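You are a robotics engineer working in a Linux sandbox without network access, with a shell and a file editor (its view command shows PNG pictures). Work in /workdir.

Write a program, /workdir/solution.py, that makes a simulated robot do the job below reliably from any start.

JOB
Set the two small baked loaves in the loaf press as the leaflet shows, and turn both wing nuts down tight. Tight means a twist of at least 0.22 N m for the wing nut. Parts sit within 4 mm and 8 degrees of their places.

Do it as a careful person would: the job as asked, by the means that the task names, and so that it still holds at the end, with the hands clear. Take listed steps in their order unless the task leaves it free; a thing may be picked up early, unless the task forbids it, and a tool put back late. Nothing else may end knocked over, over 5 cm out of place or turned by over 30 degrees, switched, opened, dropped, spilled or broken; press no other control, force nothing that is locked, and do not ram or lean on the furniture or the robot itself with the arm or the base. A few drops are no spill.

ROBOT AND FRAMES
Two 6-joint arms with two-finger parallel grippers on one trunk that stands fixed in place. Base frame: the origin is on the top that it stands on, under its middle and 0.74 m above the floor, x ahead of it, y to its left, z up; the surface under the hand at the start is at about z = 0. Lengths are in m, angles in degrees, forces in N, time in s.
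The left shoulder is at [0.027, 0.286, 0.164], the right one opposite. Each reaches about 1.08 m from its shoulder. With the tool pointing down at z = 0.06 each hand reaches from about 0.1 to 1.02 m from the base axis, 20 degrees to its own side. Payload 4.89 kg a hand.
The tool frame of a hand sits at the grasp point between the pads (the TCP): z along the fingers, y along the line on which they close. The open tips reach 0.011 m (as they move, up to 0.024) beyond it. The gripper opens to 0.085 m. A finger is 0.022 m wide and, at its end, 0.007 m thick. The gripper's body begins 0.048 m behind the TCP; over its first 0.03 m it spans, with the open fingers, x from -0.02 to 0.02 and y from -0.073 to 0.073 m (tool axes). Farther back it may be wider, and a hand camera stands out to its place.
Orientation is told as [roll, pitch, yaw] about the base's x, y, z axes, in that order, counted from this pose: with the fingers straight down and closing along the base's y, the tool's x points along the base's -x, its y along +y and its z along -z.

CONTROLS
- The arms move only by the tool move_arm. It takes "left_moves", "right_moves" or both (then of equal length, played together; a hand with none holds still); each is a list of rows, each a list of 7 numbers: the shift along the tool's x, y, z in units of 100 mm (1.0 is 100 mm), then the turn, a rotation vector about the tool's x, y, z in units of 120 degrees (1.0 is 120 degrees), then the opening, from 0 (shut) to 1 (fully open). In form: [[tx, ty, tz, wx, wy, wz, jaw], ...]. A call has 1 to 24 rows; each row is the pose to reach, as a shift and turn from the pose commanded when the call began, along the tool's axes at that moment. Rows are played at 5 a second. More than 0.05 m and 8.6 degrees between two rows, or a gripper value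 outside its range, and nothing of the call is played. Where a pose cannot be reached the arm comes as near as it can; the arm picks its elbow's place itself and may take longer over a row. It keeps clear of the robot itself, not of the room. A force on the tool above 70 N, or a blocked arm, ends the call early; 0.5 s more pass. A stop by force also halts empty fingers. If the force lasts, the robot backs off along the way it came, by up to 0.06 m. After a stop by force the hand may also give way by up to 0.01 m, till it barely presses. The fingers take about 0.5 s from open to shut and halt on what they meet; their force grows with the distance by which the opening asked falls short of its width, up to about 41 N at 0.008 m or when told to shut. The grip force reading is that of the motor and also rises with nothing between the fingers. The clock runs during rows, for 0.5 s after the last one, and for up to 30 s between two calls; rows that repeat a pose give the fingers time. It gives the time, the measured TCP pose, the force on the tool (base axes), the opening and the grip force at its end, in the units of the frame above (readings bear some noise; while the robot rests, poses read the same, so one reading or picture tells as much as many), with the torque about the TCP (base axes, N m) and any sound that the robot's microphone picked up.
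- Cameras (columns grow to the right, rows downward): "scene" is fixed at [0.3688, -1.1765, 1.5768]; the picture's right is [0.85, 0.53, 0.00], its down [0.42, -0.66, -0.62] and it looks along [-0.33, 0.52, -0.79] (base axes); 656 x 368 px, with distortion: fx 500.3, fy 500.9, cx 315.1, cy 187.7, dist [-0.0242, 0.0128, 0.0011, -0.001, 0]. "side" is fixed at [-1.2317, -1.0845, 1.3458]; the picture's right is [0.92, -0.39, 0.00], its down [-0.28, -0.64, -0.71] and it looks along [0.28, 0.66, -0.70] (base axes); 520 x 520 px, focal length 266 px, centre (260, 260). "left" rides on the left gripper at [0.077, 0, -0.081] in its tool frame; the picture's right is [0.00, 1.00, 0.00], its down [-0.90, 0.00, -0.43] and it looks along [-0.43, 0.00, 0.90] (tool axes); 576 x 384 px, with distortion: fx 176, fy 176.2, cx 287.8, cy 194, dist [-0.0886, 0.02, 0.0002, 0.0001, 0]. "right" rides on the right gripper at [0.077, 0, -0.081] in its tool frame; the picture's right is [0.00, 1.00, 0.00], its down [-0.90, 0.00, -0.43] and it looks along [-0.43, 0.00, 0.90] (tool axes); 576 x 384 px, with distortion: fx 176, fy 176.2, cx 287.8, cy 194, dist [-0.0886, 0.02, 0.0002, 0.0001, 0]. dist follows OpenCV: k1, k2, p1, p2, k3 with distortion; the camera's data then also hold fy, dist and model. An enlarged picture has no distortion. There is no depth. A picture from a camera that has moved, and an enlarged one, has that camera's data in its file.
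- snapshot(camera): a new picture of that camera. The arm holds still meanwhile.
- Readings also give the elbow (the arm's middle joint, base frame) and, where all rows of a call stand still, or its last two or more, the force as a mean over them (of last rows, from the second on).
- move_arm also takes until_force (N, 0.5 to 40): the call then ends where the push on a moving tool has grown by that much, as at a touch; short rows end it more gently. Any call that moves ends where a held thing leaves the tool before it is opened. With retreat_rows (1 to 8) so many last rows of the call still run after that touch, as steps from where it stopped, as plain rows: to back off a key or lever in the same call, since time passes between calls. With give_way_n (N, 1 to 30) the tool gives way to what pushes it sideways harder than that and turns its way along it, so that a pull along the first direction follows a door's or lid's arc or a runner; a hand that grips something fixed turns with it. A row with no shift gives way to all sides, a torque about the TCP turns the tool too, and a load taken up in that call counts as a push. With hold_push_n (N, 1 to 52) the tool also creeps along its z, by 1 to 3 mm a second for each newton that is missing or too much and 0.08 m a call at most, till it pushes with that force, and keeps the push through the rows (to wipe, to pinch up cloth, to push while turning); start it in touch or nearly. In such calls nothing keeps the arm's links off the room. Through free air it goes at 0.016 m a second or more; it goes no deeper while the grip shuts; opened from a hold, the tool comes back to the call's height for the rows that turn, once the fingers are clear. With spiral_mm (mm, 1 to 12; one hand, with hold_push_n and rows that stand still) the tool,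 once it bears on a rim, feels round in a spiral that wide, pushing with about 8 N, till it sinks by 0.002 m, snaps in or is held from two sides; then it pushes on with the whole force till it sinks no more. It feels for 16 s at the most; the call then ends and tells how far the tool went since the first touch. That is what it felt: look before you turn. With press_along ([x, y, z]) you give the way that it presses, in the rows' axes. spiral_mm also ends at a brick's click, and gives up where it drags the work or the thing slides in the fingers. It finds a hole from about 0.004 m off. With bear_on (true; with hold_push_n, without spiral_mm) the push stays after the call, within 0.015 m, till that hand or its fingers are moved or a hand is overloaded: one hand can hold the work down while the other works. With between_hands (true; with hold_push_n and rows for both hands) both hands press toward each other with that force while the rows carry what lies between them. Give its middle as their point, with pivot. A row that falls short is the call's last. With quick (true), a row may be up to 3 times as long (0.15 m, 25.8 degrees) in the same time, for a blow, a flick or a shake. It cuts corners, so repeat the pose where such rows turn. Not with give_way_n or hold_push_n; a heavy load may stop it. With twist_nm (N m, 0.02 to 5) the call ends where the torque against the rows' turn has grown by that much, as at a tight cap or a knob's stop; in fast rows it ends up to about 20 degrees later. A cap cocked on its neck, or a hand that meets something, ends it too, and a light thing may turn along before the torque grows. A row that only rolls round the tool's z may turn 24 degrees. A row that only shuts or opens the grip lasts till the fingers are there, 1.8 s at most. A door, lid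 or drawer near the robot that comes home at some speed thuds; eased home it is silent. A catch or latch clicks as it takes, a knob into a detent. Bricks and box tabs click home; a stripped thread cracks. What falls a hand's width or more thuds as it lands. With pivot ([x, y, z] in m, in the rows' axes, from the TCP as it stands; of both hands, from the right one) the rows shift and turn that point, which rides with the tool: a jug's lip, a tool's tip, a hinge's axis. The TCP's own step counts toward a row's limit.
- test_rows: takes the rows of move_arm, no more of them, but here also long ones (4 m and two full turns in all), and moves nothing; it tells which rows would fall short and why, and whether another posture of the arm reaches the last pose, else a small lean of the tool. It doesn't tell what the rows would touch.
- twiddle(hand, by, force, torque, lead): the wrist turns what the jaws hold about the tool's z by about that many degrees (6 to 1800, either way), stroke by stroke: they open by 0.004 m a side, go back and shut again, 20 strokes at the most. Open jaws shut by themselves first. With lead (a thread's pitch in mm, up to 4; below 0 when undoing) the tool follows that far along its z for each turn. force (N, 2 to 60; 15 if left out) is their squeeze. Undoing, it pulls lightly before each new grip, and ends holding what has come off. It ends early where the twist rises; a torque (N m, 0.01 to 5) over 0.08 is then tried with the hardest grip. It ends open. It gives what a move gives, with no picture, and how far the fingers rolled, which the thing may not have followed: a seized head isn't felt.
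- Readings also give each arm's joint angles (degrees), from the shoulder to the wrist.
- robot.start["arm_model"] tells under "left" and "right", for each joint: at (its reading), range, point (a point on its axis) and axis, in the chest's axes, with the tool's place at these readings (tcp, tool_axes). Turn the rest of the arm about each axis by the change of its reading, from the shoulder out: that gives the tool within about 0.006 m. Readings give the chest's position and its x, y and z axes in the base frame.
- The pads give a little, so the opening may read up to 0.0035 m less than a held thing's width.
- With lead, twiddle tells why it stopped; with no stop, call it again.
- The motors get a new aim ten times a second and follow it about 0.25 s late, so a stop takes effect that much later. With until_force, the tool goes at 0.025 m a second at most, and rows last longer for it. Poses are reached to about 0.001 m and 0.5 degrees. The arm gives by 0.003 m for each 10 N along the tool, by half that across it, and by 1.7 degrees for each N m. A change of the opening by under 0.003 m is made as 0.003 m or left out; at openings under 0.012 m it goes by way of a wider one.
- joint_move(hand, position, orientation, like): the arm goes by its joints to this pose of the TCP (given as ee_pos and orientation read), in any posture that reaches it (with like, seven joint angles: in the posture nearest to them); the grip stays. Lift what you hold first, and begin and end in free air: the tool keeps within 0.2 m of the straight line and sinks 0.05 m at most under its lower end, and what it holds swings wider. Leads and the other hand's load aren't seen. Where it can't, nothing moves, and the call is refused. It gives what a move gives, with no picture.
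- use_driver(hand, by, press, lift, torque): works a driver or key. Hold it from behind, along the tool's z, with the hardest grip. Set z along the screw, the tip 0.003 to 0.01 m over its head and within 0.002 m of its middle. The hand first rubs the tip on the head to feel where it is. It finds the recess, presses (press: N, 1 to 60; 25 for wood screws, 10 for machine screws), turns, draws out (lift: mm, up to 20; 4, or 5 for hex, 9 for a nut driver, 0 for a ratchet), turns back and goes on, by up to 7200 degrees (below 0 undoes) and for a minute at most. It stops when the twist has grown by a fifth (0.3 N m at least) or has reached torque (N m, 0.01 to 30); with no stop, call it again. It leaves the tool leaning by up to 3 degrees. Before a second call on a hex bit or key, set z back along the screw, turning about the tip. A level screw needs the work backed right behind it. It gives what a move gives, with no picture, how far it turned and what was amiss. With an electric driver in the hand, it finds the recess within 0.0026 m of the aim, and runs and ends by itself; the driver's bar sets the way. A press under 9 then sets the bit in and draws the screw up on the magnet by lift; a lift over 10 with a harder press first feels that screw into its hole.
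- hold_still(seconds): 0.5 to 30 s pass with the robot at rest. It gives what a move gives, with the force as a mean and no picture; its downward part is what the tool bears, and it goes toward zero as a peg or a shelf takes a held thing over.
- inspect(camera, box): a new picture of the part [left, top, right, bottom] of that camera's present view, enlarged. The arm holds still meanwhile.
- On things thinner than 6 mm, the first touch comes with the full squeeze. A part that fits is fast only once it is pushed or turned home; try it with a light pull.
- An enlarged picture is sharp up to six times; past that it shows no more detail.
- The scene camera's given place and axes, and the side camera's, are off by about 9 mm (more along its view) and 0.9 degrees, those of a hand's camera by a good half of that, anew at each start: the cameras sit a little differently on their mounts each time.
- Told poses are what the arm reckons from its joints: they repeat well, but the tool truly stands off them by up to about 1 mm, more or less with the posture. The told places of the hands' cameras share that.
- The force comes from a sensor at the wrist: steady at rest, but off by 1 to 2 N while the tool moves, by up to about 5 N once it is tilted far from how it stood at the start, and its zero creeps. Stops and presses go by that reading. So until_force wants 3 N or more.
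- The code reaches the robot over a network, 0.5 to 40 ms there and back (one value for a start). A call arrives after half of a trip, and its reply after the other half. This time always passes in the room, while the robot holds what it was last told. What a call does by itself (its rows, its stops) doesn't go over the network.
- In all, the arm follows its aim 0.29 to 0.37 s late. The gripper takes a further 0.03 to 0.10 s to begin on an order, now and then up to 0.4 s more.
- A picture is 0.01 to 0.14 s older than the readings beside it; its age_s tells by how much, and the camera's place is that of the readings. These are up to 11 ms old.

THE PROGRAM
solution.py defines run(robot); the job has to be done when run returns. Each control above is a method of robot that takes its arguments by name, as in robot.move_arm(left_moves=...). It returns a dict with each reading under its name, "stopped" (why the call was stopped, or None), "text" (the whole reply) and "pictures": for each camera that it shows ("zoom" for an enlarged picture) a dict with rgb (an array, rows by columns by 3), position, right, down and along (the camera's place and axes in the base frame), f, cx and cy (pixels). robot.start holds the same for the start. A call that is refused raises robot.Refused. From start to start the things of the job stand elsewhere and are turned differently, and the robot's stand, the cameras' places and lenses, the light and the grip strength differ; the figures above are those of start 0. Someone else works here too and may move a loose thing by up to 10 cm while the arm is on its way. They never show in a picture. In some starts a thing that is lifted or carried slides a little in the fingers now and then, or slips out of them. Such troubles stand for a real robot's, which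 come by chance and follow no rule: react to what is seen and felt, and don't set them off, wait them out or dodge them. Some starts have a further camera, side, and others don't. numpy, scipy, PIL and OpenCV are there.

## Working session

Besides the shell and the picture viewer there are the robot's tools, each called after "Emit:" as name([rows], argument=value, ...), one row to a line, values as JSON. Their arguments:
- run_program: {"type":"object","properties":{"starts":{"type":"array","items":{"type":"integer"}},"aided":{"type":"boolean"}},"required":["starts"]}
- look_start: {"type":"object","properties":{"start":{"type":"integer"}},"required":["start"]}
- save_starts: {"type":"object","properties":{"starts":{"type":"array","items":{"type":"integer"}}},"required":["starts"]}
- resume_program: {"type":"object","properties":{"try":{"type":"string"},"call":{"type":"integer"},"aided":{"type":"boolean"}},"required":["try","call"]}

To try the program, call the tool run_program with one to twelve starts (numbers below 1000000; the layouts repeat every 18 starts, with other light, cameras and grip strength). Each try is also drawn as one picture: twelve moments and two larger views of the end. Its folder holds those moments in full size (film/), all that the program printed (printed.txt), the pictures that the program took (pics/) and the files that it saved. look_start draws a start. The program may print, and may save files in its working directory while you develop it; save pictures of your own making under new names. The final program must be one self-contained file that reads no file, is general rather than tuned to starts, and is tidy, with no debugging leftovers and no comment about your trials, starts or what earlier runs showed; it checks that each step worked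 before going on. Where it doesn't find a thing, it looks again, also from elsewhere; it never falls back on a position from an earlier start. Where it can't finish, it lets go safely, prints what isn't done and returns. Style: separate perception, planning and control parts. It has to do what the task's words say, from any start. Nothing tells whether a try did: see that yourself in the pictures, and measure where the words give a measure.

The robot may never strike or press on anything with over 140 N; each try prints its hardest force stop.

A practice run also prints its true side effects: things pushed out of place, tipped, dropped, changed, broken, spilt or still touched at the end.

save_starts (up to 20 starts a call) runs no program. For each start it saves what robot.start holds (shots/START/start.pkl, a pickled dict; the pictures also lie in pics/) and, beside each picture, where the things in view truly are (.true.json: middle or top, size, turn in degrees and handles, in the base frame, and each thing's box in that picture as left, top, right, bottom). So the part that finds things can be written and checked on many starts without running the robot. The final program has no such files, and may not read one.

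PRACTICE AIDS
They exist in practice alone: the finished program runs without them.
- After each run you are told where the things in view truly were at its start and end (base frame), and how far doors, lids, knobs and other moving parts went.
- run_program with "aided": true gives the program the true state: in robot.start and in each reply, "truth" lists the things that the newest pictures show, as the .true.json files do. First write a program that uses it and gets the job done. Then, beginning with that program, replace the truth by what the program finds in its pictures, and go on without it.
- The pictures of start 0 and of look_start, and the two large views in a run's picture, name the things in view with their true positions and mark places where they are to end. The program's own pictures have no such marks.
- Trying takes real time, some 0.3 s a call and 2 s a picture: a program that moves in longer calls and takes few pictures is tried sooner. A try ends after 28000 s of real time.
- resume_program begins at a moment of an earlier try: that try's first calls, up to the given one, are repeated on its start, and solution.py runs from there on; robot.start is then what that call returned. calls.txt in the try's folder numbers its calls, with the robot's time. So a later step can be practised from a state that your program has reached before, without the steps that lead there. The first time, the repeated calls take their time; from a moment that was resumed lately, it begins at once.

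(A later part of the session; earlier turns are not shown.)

```bash
cd /workdir && cat src/l_grips.py src/m_kinematics.py src/n_room.py src/o_paths.py
```

```text
# ======================================================================================
# Planning: how each part is held, and where it belongs
# ======================================================================================

def finger_reach(gap):
    """How far the finger tips stand beyond the TCP at an opening."""
    return np.sqrt(0.0575 ** 2 - (gap / 2 - 0.0057) ** 2) - 0.033


@dataclass
class Grip:
    tool: np.ndarray  # the pose of the tool in the part's frame
    width: float      # the opening while it holds the part
    cost: float = 0.0
    give: float = 0.0     # how far a soft part is then squeezed
    fallen: float = None  # for a grip whose finger tips graze the floor: the tilt of the part that it suits

    def opening(self, spare):
        """The opening at which the fingers clear the part by so much."""
        return min(self.width + self.give + spare, FULL_OPENING)

    @property
    def lowest(self):
        """The height of the shut finger tips' lowest corner in the part's frame."""
        reach = finger_reach(self.width)
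        return transform(self.tool, [(x, y * self.width, reach) for x in (-11 * MM, 11 * MM) for y in (-0.5, 0.5)])[:, 2].min()


def grips(width, height, inset, leans, across=(90,), along=0, cost=0.0, give=0):
    """Grips whose finger tips reach an inset past a point of the part, with the camera on either side.

    The jaws close at the angles `across` to the part's length, and the tool leans about that line.
    """
    tips = shift(z=inset * MM - finger_reach(width * MM))
    return [Grip(shift(along * MM, 0, height * MM) @ turn(EZ, way - 90) @ turn(EY, lean) @ DOWN @ turn(EZ, side) @ tips,
                 width * MM, cost + 0.3 * (side > 0 and lean > 0), give * MM)
            for way in across for lean in leans for side in (0, 180)]


def grazing_grips(tilt, height, lean, cost):
    """Tip-to-tip grips of a fallen wing nut, which reach down to the floor because a wing's tip lies on it.

    The nut is widest at the given height over the floor; that place comes near the fingers' lowest corners.
    """
    tip = turn(EX, tilt)
    corner = transform(tip, 16.8 * MM * EZ) - MM * np.array([0, max(11 - lean / 2.4, 4.5), height])
    level = shift(*corner) @ turn(EX, lean) @ shift(y=11 * MM) @ turn(EX, -lean)
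    return [Grip(inverse(tip) @ level @ grip.tool, grip.width, grip.cost, fallen=tilt) for grip in grips(42, 0, 0, [lean], (0,), cost=cost)]


GRIPS = {
    "base": grips(66, 20, 1.7, [0]),
    "mould": grips(57.5, 43, 10, [0, 15, 30]) + grips(57.5, 43, 10, [0, 15, 30], along=20, cost=0.6),
    "loaf": grips(74, 33, 8, [0, 30, 36, 42, 50], across=(0,), give=8) + grips(43, 33, 8, [0, 15, 30], cost=4.0, give=5),
    "plate": grips(16, 22, 8, [0, 20, 35], across=(90,)) + grips(16, 22, 8, [0, 20, 35], across=(0, 30, 60, 120, 150), cost=0.3),
    "spacer": grips(32, 20, 8, [0, 15, 30, 45, 60, 75, 90]),
    "bar": grips(32, 8, 5, [0], along=-20)[:1] + grips(32, 8, 5, [0, 15, 30], cost=1.0),
    "washer": grips(24, 2, 4.5, [0]) + grips(24, 2, 1.7, [0], cost=1.0) + grips(24, 2, 3.5, [15], cost=1.0),
    "wing nut": (grips(42, 16.8, 10.8, [0], across=(0,)) + grips(42, 16.8, 8, [20, 35], across=(0,))
                 + grazing_grips(90, 8.5, 0, 0.0) + grazing_grips(90, 8.5, 12, 3.0)
                 + grazing_grips(124, 4.2, 20, 0.0) + grazing_grips(124, 4.2, 34, 1.5)),
}
SCREWING_GRIP = GRIPS["wing nut"][0]           # by the tips of the wings
FORK_GRIP = grips(21, 16.8, 6.7, [0])[0]       # loosely astride the wings, which then bear on the fingers' edges


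@dataclass(eq=False)
class Seat:
    """The place of a part on the part that carries it. Heights count up from that place."""
    kind: Kind
    host: Thing
    offset: np.ndarray
    entry: float                    # the height at which the part first meets its guide
    release: float = 0.0            # the height at which it is let go
    finger_floor: float = -np.inf   # the height below which the finger tips find no room
    firm: bool = True               # whether it may be pressed into place
    any_turn: bool = False          # whether the part's turn about its own z is of no matter
    rough: bool = False             # whether the part is just to be got out of the hand
    ways: np.ndarray = None         # its allowed poses there, if not the upright ones
    thing: Thing = None             # the part that has been put there

    @property
    def pose(self):
        return self.offset if self.host is None else self.host.pose @ self.offset

    @property
    def variants(self):
        """All the poses, in the seat's frame, in which the part is rightly placed."""
        if self.ways is not None:
            return self.ways
        if self.any_turn and not self.kind.is_round:
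            return np.array([turn(EZ, yaw) for yaw in range(0, 360, 15)])
        return self.kind.symmetries

    def release_height(self, grip):
        return max(self.release, self.finger_floor - grip.lowest)


def mould_seat(base, side):
    return Seat(MOULD, base, shift(side * SEAT_X * MM, 0, SEAT_Z * MM), entry=4 * MM)


def loaf_seat(mould):
    return Seat(LOAF, mould, shift(z=3 * MM), entry=51 * MM, finger_floor=53 * MM, firm=False)


def plate_seat(mould):
    return Seat(PLATE, mould, shift(z=43 * MM), entry=11 * MM, release=2 * MM, firm=False)


def spacer_seat(plate):
    return Seat(SPACER, plate, shift(z=8 * MM), entry=21 * MM, release=2.5 * MM, firm=False, any_turn=True)


def bar_seat(base):
    return Seat(BAR, base, shift(z=SHOULDER_Z * MM), entry=(STUD_TOP_Z - SHOULDER_Z) * MM)


def washer_seat(base, side):
    return Seat(WASHER, base, shift(side * STUD_X * MM, 0, 114 * MM), entry=(STUD_TOP_Z - 114) * MM, finger_floor=1.5 * MM, any_turn=True)


def nut_seat(base, side):
    """Where a wing nut rests on the first thread of a stud, before it is turned."""
    return Seat(NUT, base, shift(side * STUD_X * MM, 0, 125 * MM), entry=(STUD_TOP_Z - 125) * MM, release=1.5 * MM, any_turn=True)


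# ======================================================================================
# Planning: the arms' kinematics and the room that they take
# ======================================================================================

def spins(axis, radians):
    """Rotation matrices about one axis, for an array of angles."""
    K = np.cross(axis, np.eye(3)).T
    a = np.asarray(radians)[..., None, None]
    return np.eye(3) + np.sin(a) * K + (1 - np.cos(a)) * (K @ K)


def swing(axis, a, b):
    """The angles in radians about the axis that take directions a towards directions b."""
    return np.arctan2(np.cross(a, b) @ axis, (a * b).sum(-1) - (a @ axis) * (b @ axis))


def rotated(R, v):
    return (R @ np.asarray(v)[..., None])[..., 0]


class Kinematics:
    """Closed-form model of a six-joint arm with its elbow up, from the axes that the robot tells."""
    WRIST_BENDS = (20, 160)
    JOINT_MARGIN = 3.0

    def __init__(self, model, chest):
        self.joints = [i for i, axis in enumerate(model["axis"]) if np.any(axis)]
        self.rest = np.array(model["at"])[self.joints]
        self.limits = np.array(model["range"])[self.joints] + [self.JOINT_MARGIN, -self.JOINT_MARGIN]
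        self.limits[4] = self.WRIST_BENDS
        self.points = transform(chest, np.array(model["point"])[self.joints])
        self.axes = unit(np.array(model["axis"])[self.joints] @ chest[:3, :3].T)
        self.tool = chest @ pose(Rotation.from_matrix(np.array(model["tool_axes"]).T).as_matrix(), model["tcp"])
        self.wrist = self.points[4] + self.axes[4] * ((self.points[5] - self.points[4]) @ self.axes[4])
        self.link_of_ball, self.balls = self._link_balls()

    def _link_balls(self):
        foot, shoulder, elbow, hinge, knuckle = self.points[:5]
        inward = unit(knuckle - hinge)
        upper = elbow + inward * ((shoulder - elbow) @ inward)
        links = [(0, foot - 0.1 * EZ, foot + 0.02 * EZ, 0.06, 4),
                 (1, shoulder - 0.1 * inward, shoulder + 0.02 * inward, 0.06, 4), (1, shoulder, upper, 0.05, 12),
                 (2, elbow + 0.02 * inward, elbow + 0.14 * inward, 0.055, 4), (2, elbow, hinge, 0.038, 13),
                 (3, hinge - 0.02 * inward, knuckle, 0.04, 5), (4, knuckle, self.wrist, 0.04, 4)]
        owners = np.concatenate([[link] * count for link, *_, count in links])
        return owners, np.vstack([string_of_balls(*link[1:]) for link in links])

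    def motions(self, angles):
        """How each link has moved from its rest, for rows of joint angles: shape (rows, 6, 4, 4)."""
        turns = np.radians(np.atleast_2d(angles) - self.rest)
        chain = np.tile(np.eye(4), (len(turns), 6, 1, 1))
        for i in range(6):
            R = spins(self.axes[i], turns[:, i])
            chain[:, i, :3, :3], chain[:, i, :3, 3] = R, self.points[i] - R @ self.points[i]
            if i:
                chain[:, i] = chain[:, i - 1] @ chain[:, i]
        return chain

    def poses(self, angles):
        return self.motions(angles)[:, 5] @ self.tool

    def link_centres(self, angles):
        motions = self.motions(angles)[:, self.link_of_ball]
        return rotated(motions[..., :3, :3], self.balls[:, :3]) + motions[..., :3, 3]

    def solve(self, poses):
        """Joint angles for a stack of tool poses, and which of them the arm reaches."""
        (foot, shoulder, elbow, hinge), (up, side, _, hinge_axis, bend_axis, roll_axis) = self.points[:4], self.axes
        motion = poses @ inverse(self.tool)
        R = motion[:, :3, :3]
        wrist = R @ self.wrist + motion[:, :3, 3] - foot
        height, offset = wrist @ up, (self.wrist - foot) @ side
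        ahead = np.cross(side, up) * np.sign(np.cross(side, up) @ (self.wrist - foot))
        reach_squared = (wrist ** 2).sum(1) - height ** 2 - offset ** 2
        planar = np.sqrt(np.abs(reach_squared))[:, None] * ahead + offset * side + height[:, None] * up
        pan = swing(up, planar, wrist)
        R = spins(up, -pan) @ R
        pitch = swing(side, bend_axis, np.cross(side, R @ roll_axis) * np.sign(np.cross(side, roll_axis) @ bend_axis))
        R = spins(side, -pitch) @ R
        bend = swing(bend_axis, roll_axis, R @ roll_axis)
        roll = swing(roll_axis, bend_axis, spins(bend_axis, -bend) @ R @ bend_axis)
        span = foot + planar - spins(side, pitch) @ (self.wrist - hinge) - shoulder
        upper, fore, span = (v - (v @ side)[..., None] * side for v in (elbow - shoulder, hinge - elbow, span))
        cosine = ((span ** 2).sum(1) - upper @ upper - fore @ fore) / (2 * np.linalg.norm(upper) * np.linalg.norm(fore))
        flex = np.arccos(np.clip(cosine, -1, 1)) - swing(side, upper, fore)
        lift = swing(side, upper + spins(side, flex) @ fore, span)
        turns = np.c_[pan, lift, flex, (pitch - lift - flex) * np.sign(hinge_axis @ side), bend, roll]
        middle = self.limits.mean(1)
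        angles = (self.rest + np.degrees(turns) - middle + 180) % 360 - 180 + middle
        within = ((angles >= self.limits[:, 0]) & (angles <= self.limits[:, 1])).all(1)
        return angles, within & (reach_squared > 0.05 ** 2) & (np.abs(cosine) < 0.97)


@functools.lru_cache(256)
def hand_balls(gap):
    """Balls that fill the gripper at an opening, in the tool frame: those of its body, then the fingers'."""
    y, z = gap / 2 / MM, finger_reach(gap) / MM
    body = [(0, 0, -120, 42), (0, 0, -155, 41), (0, 0, -190, 41), (0, 0, -225, 44), (0, 0, -260, 46),
            (80, 0, -99, 20), (52, 0, -115, 13), (-42, 0, -96, 18), (-42, 0, -112, 18),
            (0, 9, -68, 21), (0, -9, -68, 21), (0, 24, -88, 21), (0, -24, -88, 21)]
    finger = [(x, y + 3.5, z - back, 3.7) for x in (-7.5, 0, 7.5) for back in (3.7, 10, 17, 25, 33)]
    finger += [(x, y + out, z, 0) for x in (-10.5, 10.5) for out in (0, 7)]
    finger += [(0, y + 7, z - back, 7) for back in (13, 24, 35)]
    for x in (-1, 1):
        finger += list(string_of_balls((5 * x, y + 25, z - 51), (5 * x, 61, -85), 10, 4))
        finger += list(string_of_balls((11 * x, y + 9, z - 46), (11 * x, 13, -77), 9, 4))
    return MM * np.array(body), MM * np.vstack([finger, np.array(finger) * [1, -1, 1, 1]])


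class Room:
    """The solids and balls that a moving arm has to keep clear of."""
    FAR = 0.03

    def __init__(self, solids, balls):
        self.solids, self.balls = solids, balls

    def clearance(self, centres, radii, floor=0.0):
        """For each row of balls, its least distance from anything in the room, up to FAR."""
        gaps = np.minimum(centres[..., 2] - radii - floor, self.FAR)
        low, high = centres.min((0, 1)) - radii.max() - self.FAR, centres.max((0, 1)) + radii.max() + self.FAR
        radii = np.broadcast_to(radii, gaps.shape)
        for solid in self.solids:
            if (solid.low < high).all() and (solid.high > low).all():
                near = centres[..., 2] - radii < solid.high[2] + self.FAR
                gaps[near] = np.minimum(gaps[near], solid.distances(centres[near]) - radii[near])
        for ball in self.balls:
            if (ball[:3] - ball[3] < high).all() and (ball[:3] + ball[3] > low).all():
                gaps = np.minimum(gaps, np.linalg.norm(centres - ball[:3], axis=-1) - ball[3] - radii)
        return gaps.min(1)


def placed_balls(poses, balls):
    return np.einsum("nij,mj->nmi", poses[:, :3, :3], balls[:, :3]) + poses[:, None, :3, 3]


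def ball_gaps(centres, radii, other_centres, other_radii):
    """Row by row, the least distance between two sets of balls."""
    squares = (centres ** 2).sum(-1)[:, :, None] + (other_centres ** 2).sum(-1)[:, None] - 2 * centres @ other_centres.swapaxes(1, 2)
    return (np.sqrt(np.abs(squares)) - radii[:, None] - other_radii).min((1, 2))


@functools.lru_cache(1)
def open_hand_balls():
    """A few balls that fill the fully open hand: those of the gripper, then those of the wrist behind it."""
    body, fingers = hand_balls(FULL_OPENING)
    balls = np.vstack([body, fingers[fingers[:, 3] > 5 * MM]])
    return balls[balls[:, 2] > -0.14], balls[balls[:, 2] <= -0.14]


class Reach:
    """Tells where one arm can go in a room."""
    ARM_MARGIN, BODY_MARGIN = 16 * MM, 2 * MM
    SELF_MARGIN = 26 * MM  # the robot will not bring its own parts any nearer to each other
    BLOCKED = -2 * MM

    def __init__(self, kinematics, room, floor):
        self.kinematics, self.room = kinematics, room
        self.floor = floor  # the height that the hand and its load have to stay above

    def check(self, poses, gap, load=None):
        """Joint angles and clearances of a stack of tool poses; the clearance is -1 where out of reach."""
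        angles, reached = self.kinematics.solve(poses)
        clearance = np.where(reached, Room.FAR, -1.0)
        body, fingers = hand_balls(round(gap, 3))
        for balls in (fingers, body + [0, 0, 0, self.BODY_MARGIN], load):
            alive = clearance > self.BLOCKED
            if balls is not None and alive.any():
                gaps = self.room.clearance(placed_balls(poses[alive], balls), balls[:, 3], self.floor)
                clearance[alive] = np.minimum(clearance[alive], gaps)
        alive = clearance > self.BLOCKED
        if alive.any():
            clearance[alive] = np.minimum(clearance[alive], self._arm_clearance(angles[alive], poses[alive], load))
        return angles, clearance

    def _arm_clearance(self, angles, poses, load):
        """How far the arm's links stay from the room, from each other and from the hand and its load."""
        arm = self.kinematics
        link, centres, radii = arm.link_of_ball, arm.link_centres(angles), arm.balls[:, 3]
        gripper, wrist = open_hand_balls()
        pairs = [(placed_balls(poses, gripper), gripper[:, 3] + self.SELF_MARGIN, link < 4),
                 (placed_balls(poses, wrist), wrist[:, 3] + self.SELF_MARGIN, link < 2),
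                 (centres[:, link > 2], radii[link > 2] + self.SELF_MARGIN + 8 * MM, link < 2)]
        if load is not None:
            pairs.append((placed_balls(poses, load[::4]), load[::4, 3] + self.ARM_MARGIN, link < 4))
        gaps = [ball_gaps(places, sizes, centres[:, near], radii[near]) for places, sizes, near in pairs]
        return np.min(gaps + [self.room.clearance(centres[:, link > 0], radii[link > 0] + self.ARM_MARGIN)], 0)


def arm_balls(kinematics, angles):
    """Balls that the other arm has to keep out of, in the base frame."""
    hand = np.vstack(open_hand_balls())
    centres = np.vstack([kinematics.link_centres(angles)[0], placed_balls(kinematics.poses(angles), hand)[0]])
    return np.c_[centres, np.r_[kinematics.balls[:, 3], hand[:, 3]] + Reach.SELF_MARGIN]


def load_balls(kind, in_hand):
    """Points all over a held part, in the tool frame."""
    _, kept = np.unique(np.round(kind.skin / (8 * MM)), axis=0, return_index=True)
    return np.c_[transform(in_hand, kind.skin[kept]), np.full(len(kept), 2 * MM)]


def eased(rows):
    """Shares of a way, row by row, that start and end at half speed."""
    steps = np.ones(int(np.ceil(max(rows, 1))) + 1)
    steps[[0, -1]] = 0.5
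    return np.cumsum(steps) / steps.sum()


def straight(A, B, step=ROW_STEP):
    return list(blend(A, B, eased(max(distance(A, B) / step, turn_between(A, B) / ROW_TURN))))


def by_joints(kinematics, first, last):
    """Rows of tool poses along the way on which all joints turn evenly."""
    probe = kinematics.poses(np.linspace(first, last, 13))
    rate = max(max(distance(A, B) / ROW_STEP, turn_between(A, B) / ROW_TURN) for A, B in zip(probe, probe[1:]))
    return list(kinematics.poses(first + (last - first) * eased(12 * rate)[:, None]))


def thinned(path, count):
    """At most count poses of a path, evenly spread and ending with its last."""
    return [path[i] for i in np.unique(np.linspace(len(path) - 1, 0, count, endpoint=False).round().astype(int))]


def nearest_on_path(path, T):
    """The pose on a path of rows that is nearest to T."""
    best = []
    for A, B in zip(path, path[1:]):
        way, offset = (difference(end, A) * [1, 1, 1, 0.1, 0.1, 0.1] for end in (B, T))
        share = np.clip(offset @ way / max(way @ way, 1e-12), 0, 1)
        best.append((np.linalg.norm(offset - share * way), blend(A, B, [share])[0]))
    return min(best, key=lambda entry: entry[0])[1]
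```

```bash
cd /workdir && cat src/p_planner.py src/s_arms.py
```

```text
PARKED = {"left": shift(0.3, 0.26, 0.56) @ turn(EZ, -90) @ DOWN, "right": shift(0.3, -0.26, 0.56) @ turn(EZ, 90) @ DOWN}


class Router:
    """Plans collision-free ways for one arm at a time."""
    WANTED, LEAST = 14 * MM, 3 * MM
    LIFTS = (0.0, 0.02, 0.05, 0.08, 0.12, 0.18, 0.26)

    def __init__(self, kinematics, scene):
        self.kinematics, self.scene = kinematics, scene

    def angles(self, hand, T):
        return self.kinematics[hand].solve(T[None])[0][0]

    def reach(self, hand, without=(), floor=0.0, other_pose=None):
        """The reach of a hand while the other one is at a pose, or parked."""
        idle = other(hand)
        balls = arm_balls(self.kinematics[idle], self.angles(idle, PARKED[idle] if other_pose is None else other_pose))
        return Reach(self.kinematics[hand], Room(self.scene.solids(without), balls), floor)

    def routes(self, hand, poses, target, gap, load=None):
        """Rows that take a hand up, across and down to the target, for each free way; the better ones first."""
        arm, start = self.kinematics[hand], poses[hand]
        held, points = (None, None) if load is None else (load.thing, load.balls)
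        floor = 0.0 if held is self.scene.base else self.scene.unknown_height()
        low, high = (self.reach(hand, [held], level, poses[other(hand)]) for level in (0.0, floor))
        balls = np.vstack(hand_balls(round(gap, 3)) + (() if load is None else (points,)))
        lowest = (placed_balls(np.array([start, target]), balls)[..., 2] - balls[:, 3]).min(1)
        upright_need = max(-0.05, min(self.LEAST, low.check(np.array([start, target]), gap, points)[1].min() - 2 * MM))
        narrow = []
        for detour, lift in itertools.product((False, True), self.LIFTS):
            first, last = (moved(T, EZ * max(0.0, floor + self.WANTED + 2 * MM + lift - z)) for T, z in zip((start, target), lowest))
            upright = np.vstack([blend(start, first, np.linspace(0, 1, 12)), blend(last, target, np.linspace(0, 1, 12))])
            if low.check(upright, gap, points)[1].min() < upright_need:
                continue
            stations = [self.angles(hand, T) for T in (first, last)]
            if detour:
                open_air = self.angles(hand, shift(0.4, PARKED[hand][1, 3], 0.25 + lift) @ DOWN)
                stations.insert(1, np.r_[open_air[:5], (stations[0][5] + stations[1][5]) / 2])
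            legs = [by_joints(arm, *ends) for ends in zip(stations, stations[1:])]
            across = np.vstack([np.linspace(a, b, 4 * len(leg)) for a, b, leg in zip(stations, stations[1:], legs)])
            clearance = high.check(arm.poses(across), gap, points)[1]
            at_ends = min(clearance[0], clearance[-1]) - MM
            legs = [straight(start, first)] * (distance(start, first) > MM) + legs
            legs += [straight(last, target)] * (distance(last, target) > MM)
            path = [T for leg in legs for T in leg + leg[-1:]]
            if clearance.min() > min(self.WANTED, max(2 * self.LEAST, at_ends)):
                yield path
            elif clearance.min() > min(self.LEAST, max(at_ends, Reach.BLOCKED)):
                narrow.append((clearance.min(), path))
        yield from (path for _, path in sorted(narrow, key=lambda entry: -entry[0]))


@dataclass
class Load:
    """A part in a hand."""
    hand: str
    thing: Thing
    in_hand: np.ndarray  # its pose in the tool frame
    grip: Grip           # the one that it was taken with
    transfer: "Transfer" = None  # the one that it was taken for, while it is worth another try

    @property
    def balls(self):
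        return load_balls(self.thing.kind, self.in_hand)


@dataclass
class Stance:
    """Where a hand takes or leaves a part, and the way up from there."""
    cost: float
    tool: np.ndarray
    variant: np.ndarray
    rise: np.ndarray
    opening: float

    @property
    def up(self):
        return unit(self.rise)

    @property
    def above(self):
        return moved(self.tool, self.rise)


@dataclass
class Transfer:
    thing: Thing
    seat: Seat
    hand: str
    grip: Grip
    pick: Stance
    place: Stance

    @property
    def cost(self):
        return self.grip.cost + self.pick.cost + self.place.cost

    @property
    def handy(self):
        """Whether the grip is a good one, and the hand has room and a good view at the seat."""
        return self.grip.fallen is None and max(self.grip.cost, self.place.cost) < 3


class Planner:
    """Chooses the hand, the grip and the poses with which a part gets to its seat."""
    PICK_RISE, FIRST_LIFT, PLACE_RISE = 0.07, 0.02, 0.025
    SPARES = ((14 * MM, 0.0), (7 * MM, 1.5))  # how much wider the jaws may open, at what cost
    RELEASE_SPARE = 9 * MM
    CHOICES = 12

    def __init__(self, router):
        self.router, self.scene = router, router.scene

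    def _best_stance(self, reach, grip, frame, variants, spare, rise, up=None):
        """The handiest way to hold a part whose pose is any of the variants within a frame, or None."""
        tools = frame @ variants @ grip.tool
        usable = (tools[:, 2, 2] < 0.2) & (np.abs(tools[:, 2, 1]) < 0.6)
        if not usable.any():
            return None
        variants, tools = variants[usable], tools[usable]
        ups = unit(EZ - tools[:, 2:3, 1] * tools[:, :3, 1]) if up is None else np.tile(up, (len(tools), 1))
        costs = (np.degrees(np.arccos(np.clip(-tools[:, 2, 2], -1, 1))) / 40) ** 2
        costs += np.abs(tools[:, 1, 3] - reach.kinematics.points[0, 1]) ** 2
        tightest = np.full(len(tools), Room.FAR)
        opening = grip.opening(spare)
        for height, gap in ((0, grip.width), (0, opening), (10 * MM, opening), (0.5 * rise, opening), (rise, opening)):
            alive = np.flatnonzero(np.isfinite(costs))
            if len(alive) == 0:
                return None
            poses = tools[alive]
            poses[:, :3, 3] += height * ups[alive]
            angles, clearance = reach.check(poses, gap)
            costs[alive] += 0.15 * ((angles[:, 4] - 90) / 60) ** 4 + 0.1 * (angles[:, 5] / 165) ** 8
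            costs[alive[clearance < (1.5 * MM if height else -MM)]] = np.inf
            if height:
                tightest[alive] = np.minimum(tightest[alive], clearance)
        costs += 3 * np.clip(1 - tightest / (10 * MM), 0, 1) ** 2
        k = costs.argmin()
        return Stance(costs[k], tools[k], variants[k], rise * ups[k], opening) if np.isfinite(costs[k]) else None

    def as_gripped(self, kind, T, grip):
        """A part's pose as the fingers go by it: a fallen wing nut counts as lying on the floor with its wings level."""
        if grip.fallen is None:
            return T
        axes, middle = turn(EZ, heading(T[:3, 2]) + 90) @ turn(EX, grip.fallen), transform(T, kind.middle)
        return self.scene.ground().resting(kind, shift(*middle) @ axes @ shift(*-kind.middle))[0][0]

    def taking(self, reach, kind, T, grip):
        """The best stance for taking a part that rests at a pose, or None."""
        tilt = angle(T[:3, 2], EZ)
        if kind is NUT and abs(tilt - (grip.fallen or 0)) > (45 if grip.fallen is None else 17):
            return None
        for spare, cost in self.SPARES:
            stance = self._best_stance(reach, grip, self.as_gripped(kind, T, grip), kind.symmetries, spare, self.PICK_RISE)
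            if stance:
                stance.cost += cost
                return stance
        return None

    def leaving(self, reach, seat, grip):
        """The best stance for leaving a part at a seat."""
        release = seat.release_height(grip)
        return self._best_stance(reach, grip, seat.pose @ shift(z=release), seat.variants, self.RELEASE_SPARE,
                                 seat.entry - release + self.PLACE_RISE, seat.pose[:3, 2])

    def transfers(self, thing, seats, without=()):
        """All the ways of bringing a part straight to one of the seats, the best first."""
        found = []
        for hand in HANDS:
            reach = self.router.reach(hand, [thing, *without])
            for grip in GRIPS[thing.kind.name]:
                pick = self.taking(reach, thing.kind, thing.pose, grip)
                for seat in seats if pick else ():
                    place = self.leaving(reach, seat, grip)
                    if place:
                        found.append(Transfer(thing, seat, hand, grip, pick, place))
        return sorted(found, key=lambda transfer: transfer.cost)

    def spots(self, thing, rest, yaws, room):
        """Seats on the board with room round them for a part, the nearest to its present place first."""
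        kind, half = thing.kind, BOARD_SOLID.half
        grid = np.array([(x, y, 2 * half[2]) for x in np.arange(-half[0], half[0], 0.01) for y in np.arange(-half[1], half[1], 0.01)])
        solids, found = self.scene.bodies([thing]) + self.scene.pegs, []
        for yaw in yaws:
            lying = kind.lying(rest, yaw)
            points = load_balls(kind, lying)[:, :3]
            lying, points = moved(lying, -EZ * points[:, 2].min()), points[points[:, 2] < points[:, 2].min() + 0.03][::3]
            cells = grid[(np.abs(grid[:, :2]) + np.abs(points[:, :2]).max(0) < half[:2] + 0.1 * kind.radius).all(1)]
            outlines = transform(self.scene.board, cells[:, None] + points * [1, 1, 0] + 0.005 * EZ)
            gaps = np.min([solid.distances(outlines.reshape(-1, 3)) for solid in solids], 0).reshape(outlines.shape[:2]).min(1)
            turned = min(turn_between(self.scene.board @ lying @ symmetry, thing.pose) for symmetry in kind.symmetries)
            costs = np.linalg.norm(transform(self.scene.board, cells) - thing.middle, axis=1) / 0.1 + turned / 60
            costs += 4 * np.clip(1 - gaps / room, 0, 1) ** 2
            found += [(costs[k], cells[k], lying) for k in np.argsort(costs)[:40:10] if gaps[k] > 6 * MM]
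        return [Seat(kind, None, self.scene.board @ shift(*cell), entry=0.0, release=0.5 * MM, any_turn=kind.is_round or kind is NUT,
                     ways=lying @ kind.symmetries) for _, cell, lying in sorted(found, key=lambda entry: entry[0])]

    def dumps(self, thing):
        """Seats on the board at which a part may just be got out of the hand."""
        for rest in thing.kind.landings:
            for spot in self.spots(thing, rest, np.arange(0, max(rest.period, 1), 30), 0.06)[:24]:
                spot.rough = True
                yield spot

    def base_is_steady(self, base):
        """Whether the base lies level, with its studs over what carries it."""
        studs = transform(base.pose, [(side * STUD_X * MM, 0, 0) for side in (-1, 1)] + [(0, side * 0.03, 0) for side in (-1, 1)])
        return bool(np.abs(self.scene.ground().heights(studs) - studs[:, 2]).max() < 2.5 * MM)

    def steadyings(self, base):
        """Transfers of the base to level places close by."""
        for seat in self.spots(base, BASE.rests[0], np.arange(0, 180, 7.5), 0.035)[:30]:
            yield from (transfer for transfer in self.transfers(base, [seat])[:2] if transfer.cost < 3)

    def stagings(self, thing, seats):
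        """Pairs of transfers that bring a part to a free spot, and from there to one of the seats."""
        kind, found = thing.kind, []
        for rest in kind.landings:
            spots = self.spots(thing, rest, np.arange(0, max(rest.period, 1), 45), 0.09)[:32]
            for first in sorted(self.transfers(thing, spots), key=lambda first: first.cost + 0.03 * spots.index(first.seat))[:8]:
                staged = Thing(kind, kind.landed(first.seat.pose @ first.place.variant))
                found += [(first, second) for second in self.transfers(staged, seats, [thing])[:1]]
        return found

    def choices(self, things, seats, cost):
        """Transfers that get one of the parts on towards one of the seats. Those that end handily there come first."""
        straight_ones = sorted((transfer for thing in things for transfer in self.transfers(thing, seats)), key=cost)
        yield from [transfer for transfer in straight_ones if transfer.handy][:self.CHOICES]
        staged = sorted((pair for thing in things for pair in self.stagings(thing, seats)), key=lambda pair: cost(pair[0]) + 2 * pair[1].cost)
        yield from [first for first, second in staged if second.handy][:self.CHOICES]
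        yield from [transfer for transfer in straight_ones if not transfer.handy][:self.CHOICES]
        yield from [first for first, second in staged if not second.handy][:self.CHOICES]

    def turnings(self, axis, grip, gap, yaws, sweep):
        """The hands and yaws from which a grip has room to turn clockwise about an axis, the best first."""
        found = []
        for hand in HANDS:
            reach = self.router.reach(hand, self.scene.of_kind(NUT))
            for first in yaws:
                tools = np.array([axis @ turn(EZ, yaw) @ grip.tool for yaw in np.linspace(first, first - sweep, 13)])
                angles, clearance = reach.check(tools, gap)
                rolls = angles[:, 5]
                if np.ptp(rolls) < sweep + 5 and clearance.min() > MM:
                    found.append((1e-5 * np.abs(rolls).max() + 0.01 * distance(axis, PARKED[hand]) - clearance.min(), hand, first))
        return [entry[1:] for entry in sorted(found)]


# ======================================================================================
# Control: moving the arms and taking pictures
# ======================================================================================

class Setback(Exception):
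    """Something has not worked out, and may be tried again."""


class Arms:
    """Both arms. Keeps the latest readings, and the poses and openings that were commanded."""
    ROWS_PER_CALL, RESUMPTIONS = 24, 6

    def __init__(self, robot):
        self.robot, self.reading = robot, robot.start
        self.aim = {hand: self.pose(hand) for hand in HANDS}
        self.opening = {hand: min(self.gap(hand), FULL_OPENING) for hand in HANDS}

    def pose(self, hand):
        rotation = Rotation.from_euler("xyz", self.reading[f"{hand}_orientation"], degrees=True).as_matrix()
        return pose(rotation, self.reading[f"{hand}_ee_pos"]) @ DOWN

    def gap(self, hand):
        return self.reading[f"{hand}_finger_gap"]

    def squeeze(self, hand):
        return self.reading[f"{hand}_grip_force"]

    def force(self, hand):
        return np.array(self.reading[f"{hand}_contact_force"])

    def torque(self, hand):
        return np.array(self.reading[f"{hand}_ft_torque"])

    def play(self, hand, path, **options):
        """Plays a list of tool poses. Returns why it was stopped, or None.

        The robot may take a light grip for a lost one; the move then goes on.
        """
        resumptions = 0
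        while path:
            calls = -(-len(path) // self.ROWS_PER_CALL)
            rows = path[:len(path) // calls]
            stopped, done = self._call(hand, rows, options), len(rows)
            if stopped:
                resumptions += 1
                if "left the tool" not in stopped or self.opening[hand] == 0 or resumptions > self.RESUMPTIONS:
                    return stopped
                done = np.argmin([distance(T, self.aim[hand]) / ROW_STEP + turn_between(T, self.aim[hand]) / ROW_TURN for T in rows])
            path = path[done:]
        return None

    def can_play(self, hand, path):
        """Whether the robot itself expects to reach each of a few poses, one after the other."""
        try:
            reply = self.robot.test_rows(**self._rows(hand, path))
        except self.robot.Refused:
            return True
        return "every row is in reach" in reply["text"]

    def _call(self, hand, path, options):
        try:
            self.reading = self.robot.move_arm(**self._rows(hand, path), **options)
        except self.robot.Refused as refusal:
            raise Setback(f"the robot refused a move: {refusal}") from refusal
        stopped, now = self.reading["stopped"], self.pose(hand)
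        slack = 1 if "out of reach" in self.reading["text"] else 4
        if stopped and "on the row's line" in stopped:
            self.aim[hand] = nearest_on_path([self.aim[hand]] + path, now)
        elif stopped or "hold_push_n" in options:
            self.aim[hand] = now
        elif distance(now, path[-1]) > 3 * MM * slack or turn_between(now, path[-1]) > 1.5 * slack:
            self.aim[hand] = now
            raise Setback(f"the {hand} hand fell short of its aim")
        else:
            self.aim[hand] = path[-1]
        return stopped

    def _rows(self, hand, path):
        """The rows for a list of tool poses. Their turns count on past a half turn, as the wrist does."""
        rows, turned = [], np.zeros(3)
        for T in path:
            step = inverse(self.aim[hand]) @ T
            vector = np.degrees(rotation_vector(step))
            turned = min((vector + laps * 360 * unit(vector) for laps in (0, -1, 1)), key=lambda v: np.linalg.norm(v - turned))
            rows.append(np.r_[step[:3, 3] / 0.1, turned / 120, self.opening[hand] / FULL_OPENING].tolist())
        return {f"{hand}_moves": rows}

    def go(self, hand, target, step=0.03, **options):
        """Moves the tool straight to a pose."""
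        return self.play(hand, straight(self.aim[hand], target, step), **options)

    def set_jaws(self, hand, opening):
        self.opening[hand] = float(np.clip(opening, 0, FULL_OPENING))
        return self.play(hand, [self.aim[hand]])

    def rest(self, seconds=0.5):
        self.reading = self.robot.hold_still(seconds=seconds)

    def settle(self, hand):
        """Lets a free hand come to rest, and corrects the record of its commanded pose."""
        self.rest()
        self.aim[hand] = blend(self.aim[hand], self.pose(hand), [0.4])[0]


class HandCamera:
    """The camera on one hand, with the mount that places it on the tool."""
    SHARP_ZOOM = 6

    def __init__(self, arms, hand):
        self.arms, self.hand = arms, hand
        picture = arms.robot.start["pictures"][hand]
        self.size = np.array(picture["rgb"].shape[1::-1])
        self.lens = np.array([[picture["f"], 0, picture["cx"]], [0, picture.get("fy", picture["f"]), picture["cy"]], [0, 0, 1]])
        self.distortion = np.array(picture.get("dist", np.zeros(5)), float)
        self.mount = inverse(arms.pose(hand)) @ pose(self._told_axes(picture), picture["position"])
        self.told_mount, self.green = self.mount, np.array(PLAIN_GREEN)

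    @staticmethod
    def _told_axes(picture):
        return Rotation.from_matrix(np.array([picture["right"], picture["down"], picture["along"]]).T).as_matrix()

    def enlarge(self, middle, zoom):
        """A view of the part of the picture round a pixel."""
        half = self.size / 2 / np.clip(zoom, 1, self.SHARP_ZOOM)
        middle = np.clip(middle, half, self.size - half)
        box = np.round(np.r_[middle - half, middle + half]).astype(int).tolist()
        picture = self.arms.robot.inspect(camera=self.hand, box=box)["pictures"]["zoom"]
        tool = pose(self._told_axes(picture) @ self.told_mount[:3, :3].T, self.arms.pose(self.hand)[:3, 3])
        return View(picture["rgb"], picture["f"], (picture["cx"] - 0.5, picture["cy"] - 0.5), tool, self.mount)

    def _pixel_box(self, points, border):
        local = transform(inverse(self.arms.pose(self.hand) @ self.mount), points)
        local[:, 2] = np.maximum(local[:, 2], 0.02)
        local[:, :2] = np.clip(local[:, :2], -2 * local[:, 2:], 2 * local[:, 2:])
        pixels = cv2.projectPoints(local, np.zeros(3), np.zeros(3), self.lens, self.distortion)[0][:, 0]
        return np.clip(pixels.min(0) - border, 0, self.size), np.clip(pixels.max(0) + border, 0, self.size)

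    def look_at(self, points, tiles=1):
        """The most enlarged view that shows all the points, stitched from tiles x tiles pictures."""
        low, high = self._pixel_box(points, border=5)
        span = np.maximum(high - low, 1) / tiles
        zoom = (self.size / (span + 6 * (tiles > 1))).min()
        views = [self.enlarge(low + span * (np.array(place) + 0.5), zoom) for place in np.ndindex(tiles, tiles)]
        view = views[0] if tiles == 1 else stitched(views)
        view.green = self.green
        view.add_screen(hand_shape(round(self.arms.gap(self.hand), 3)), view.tool)
        return view
```

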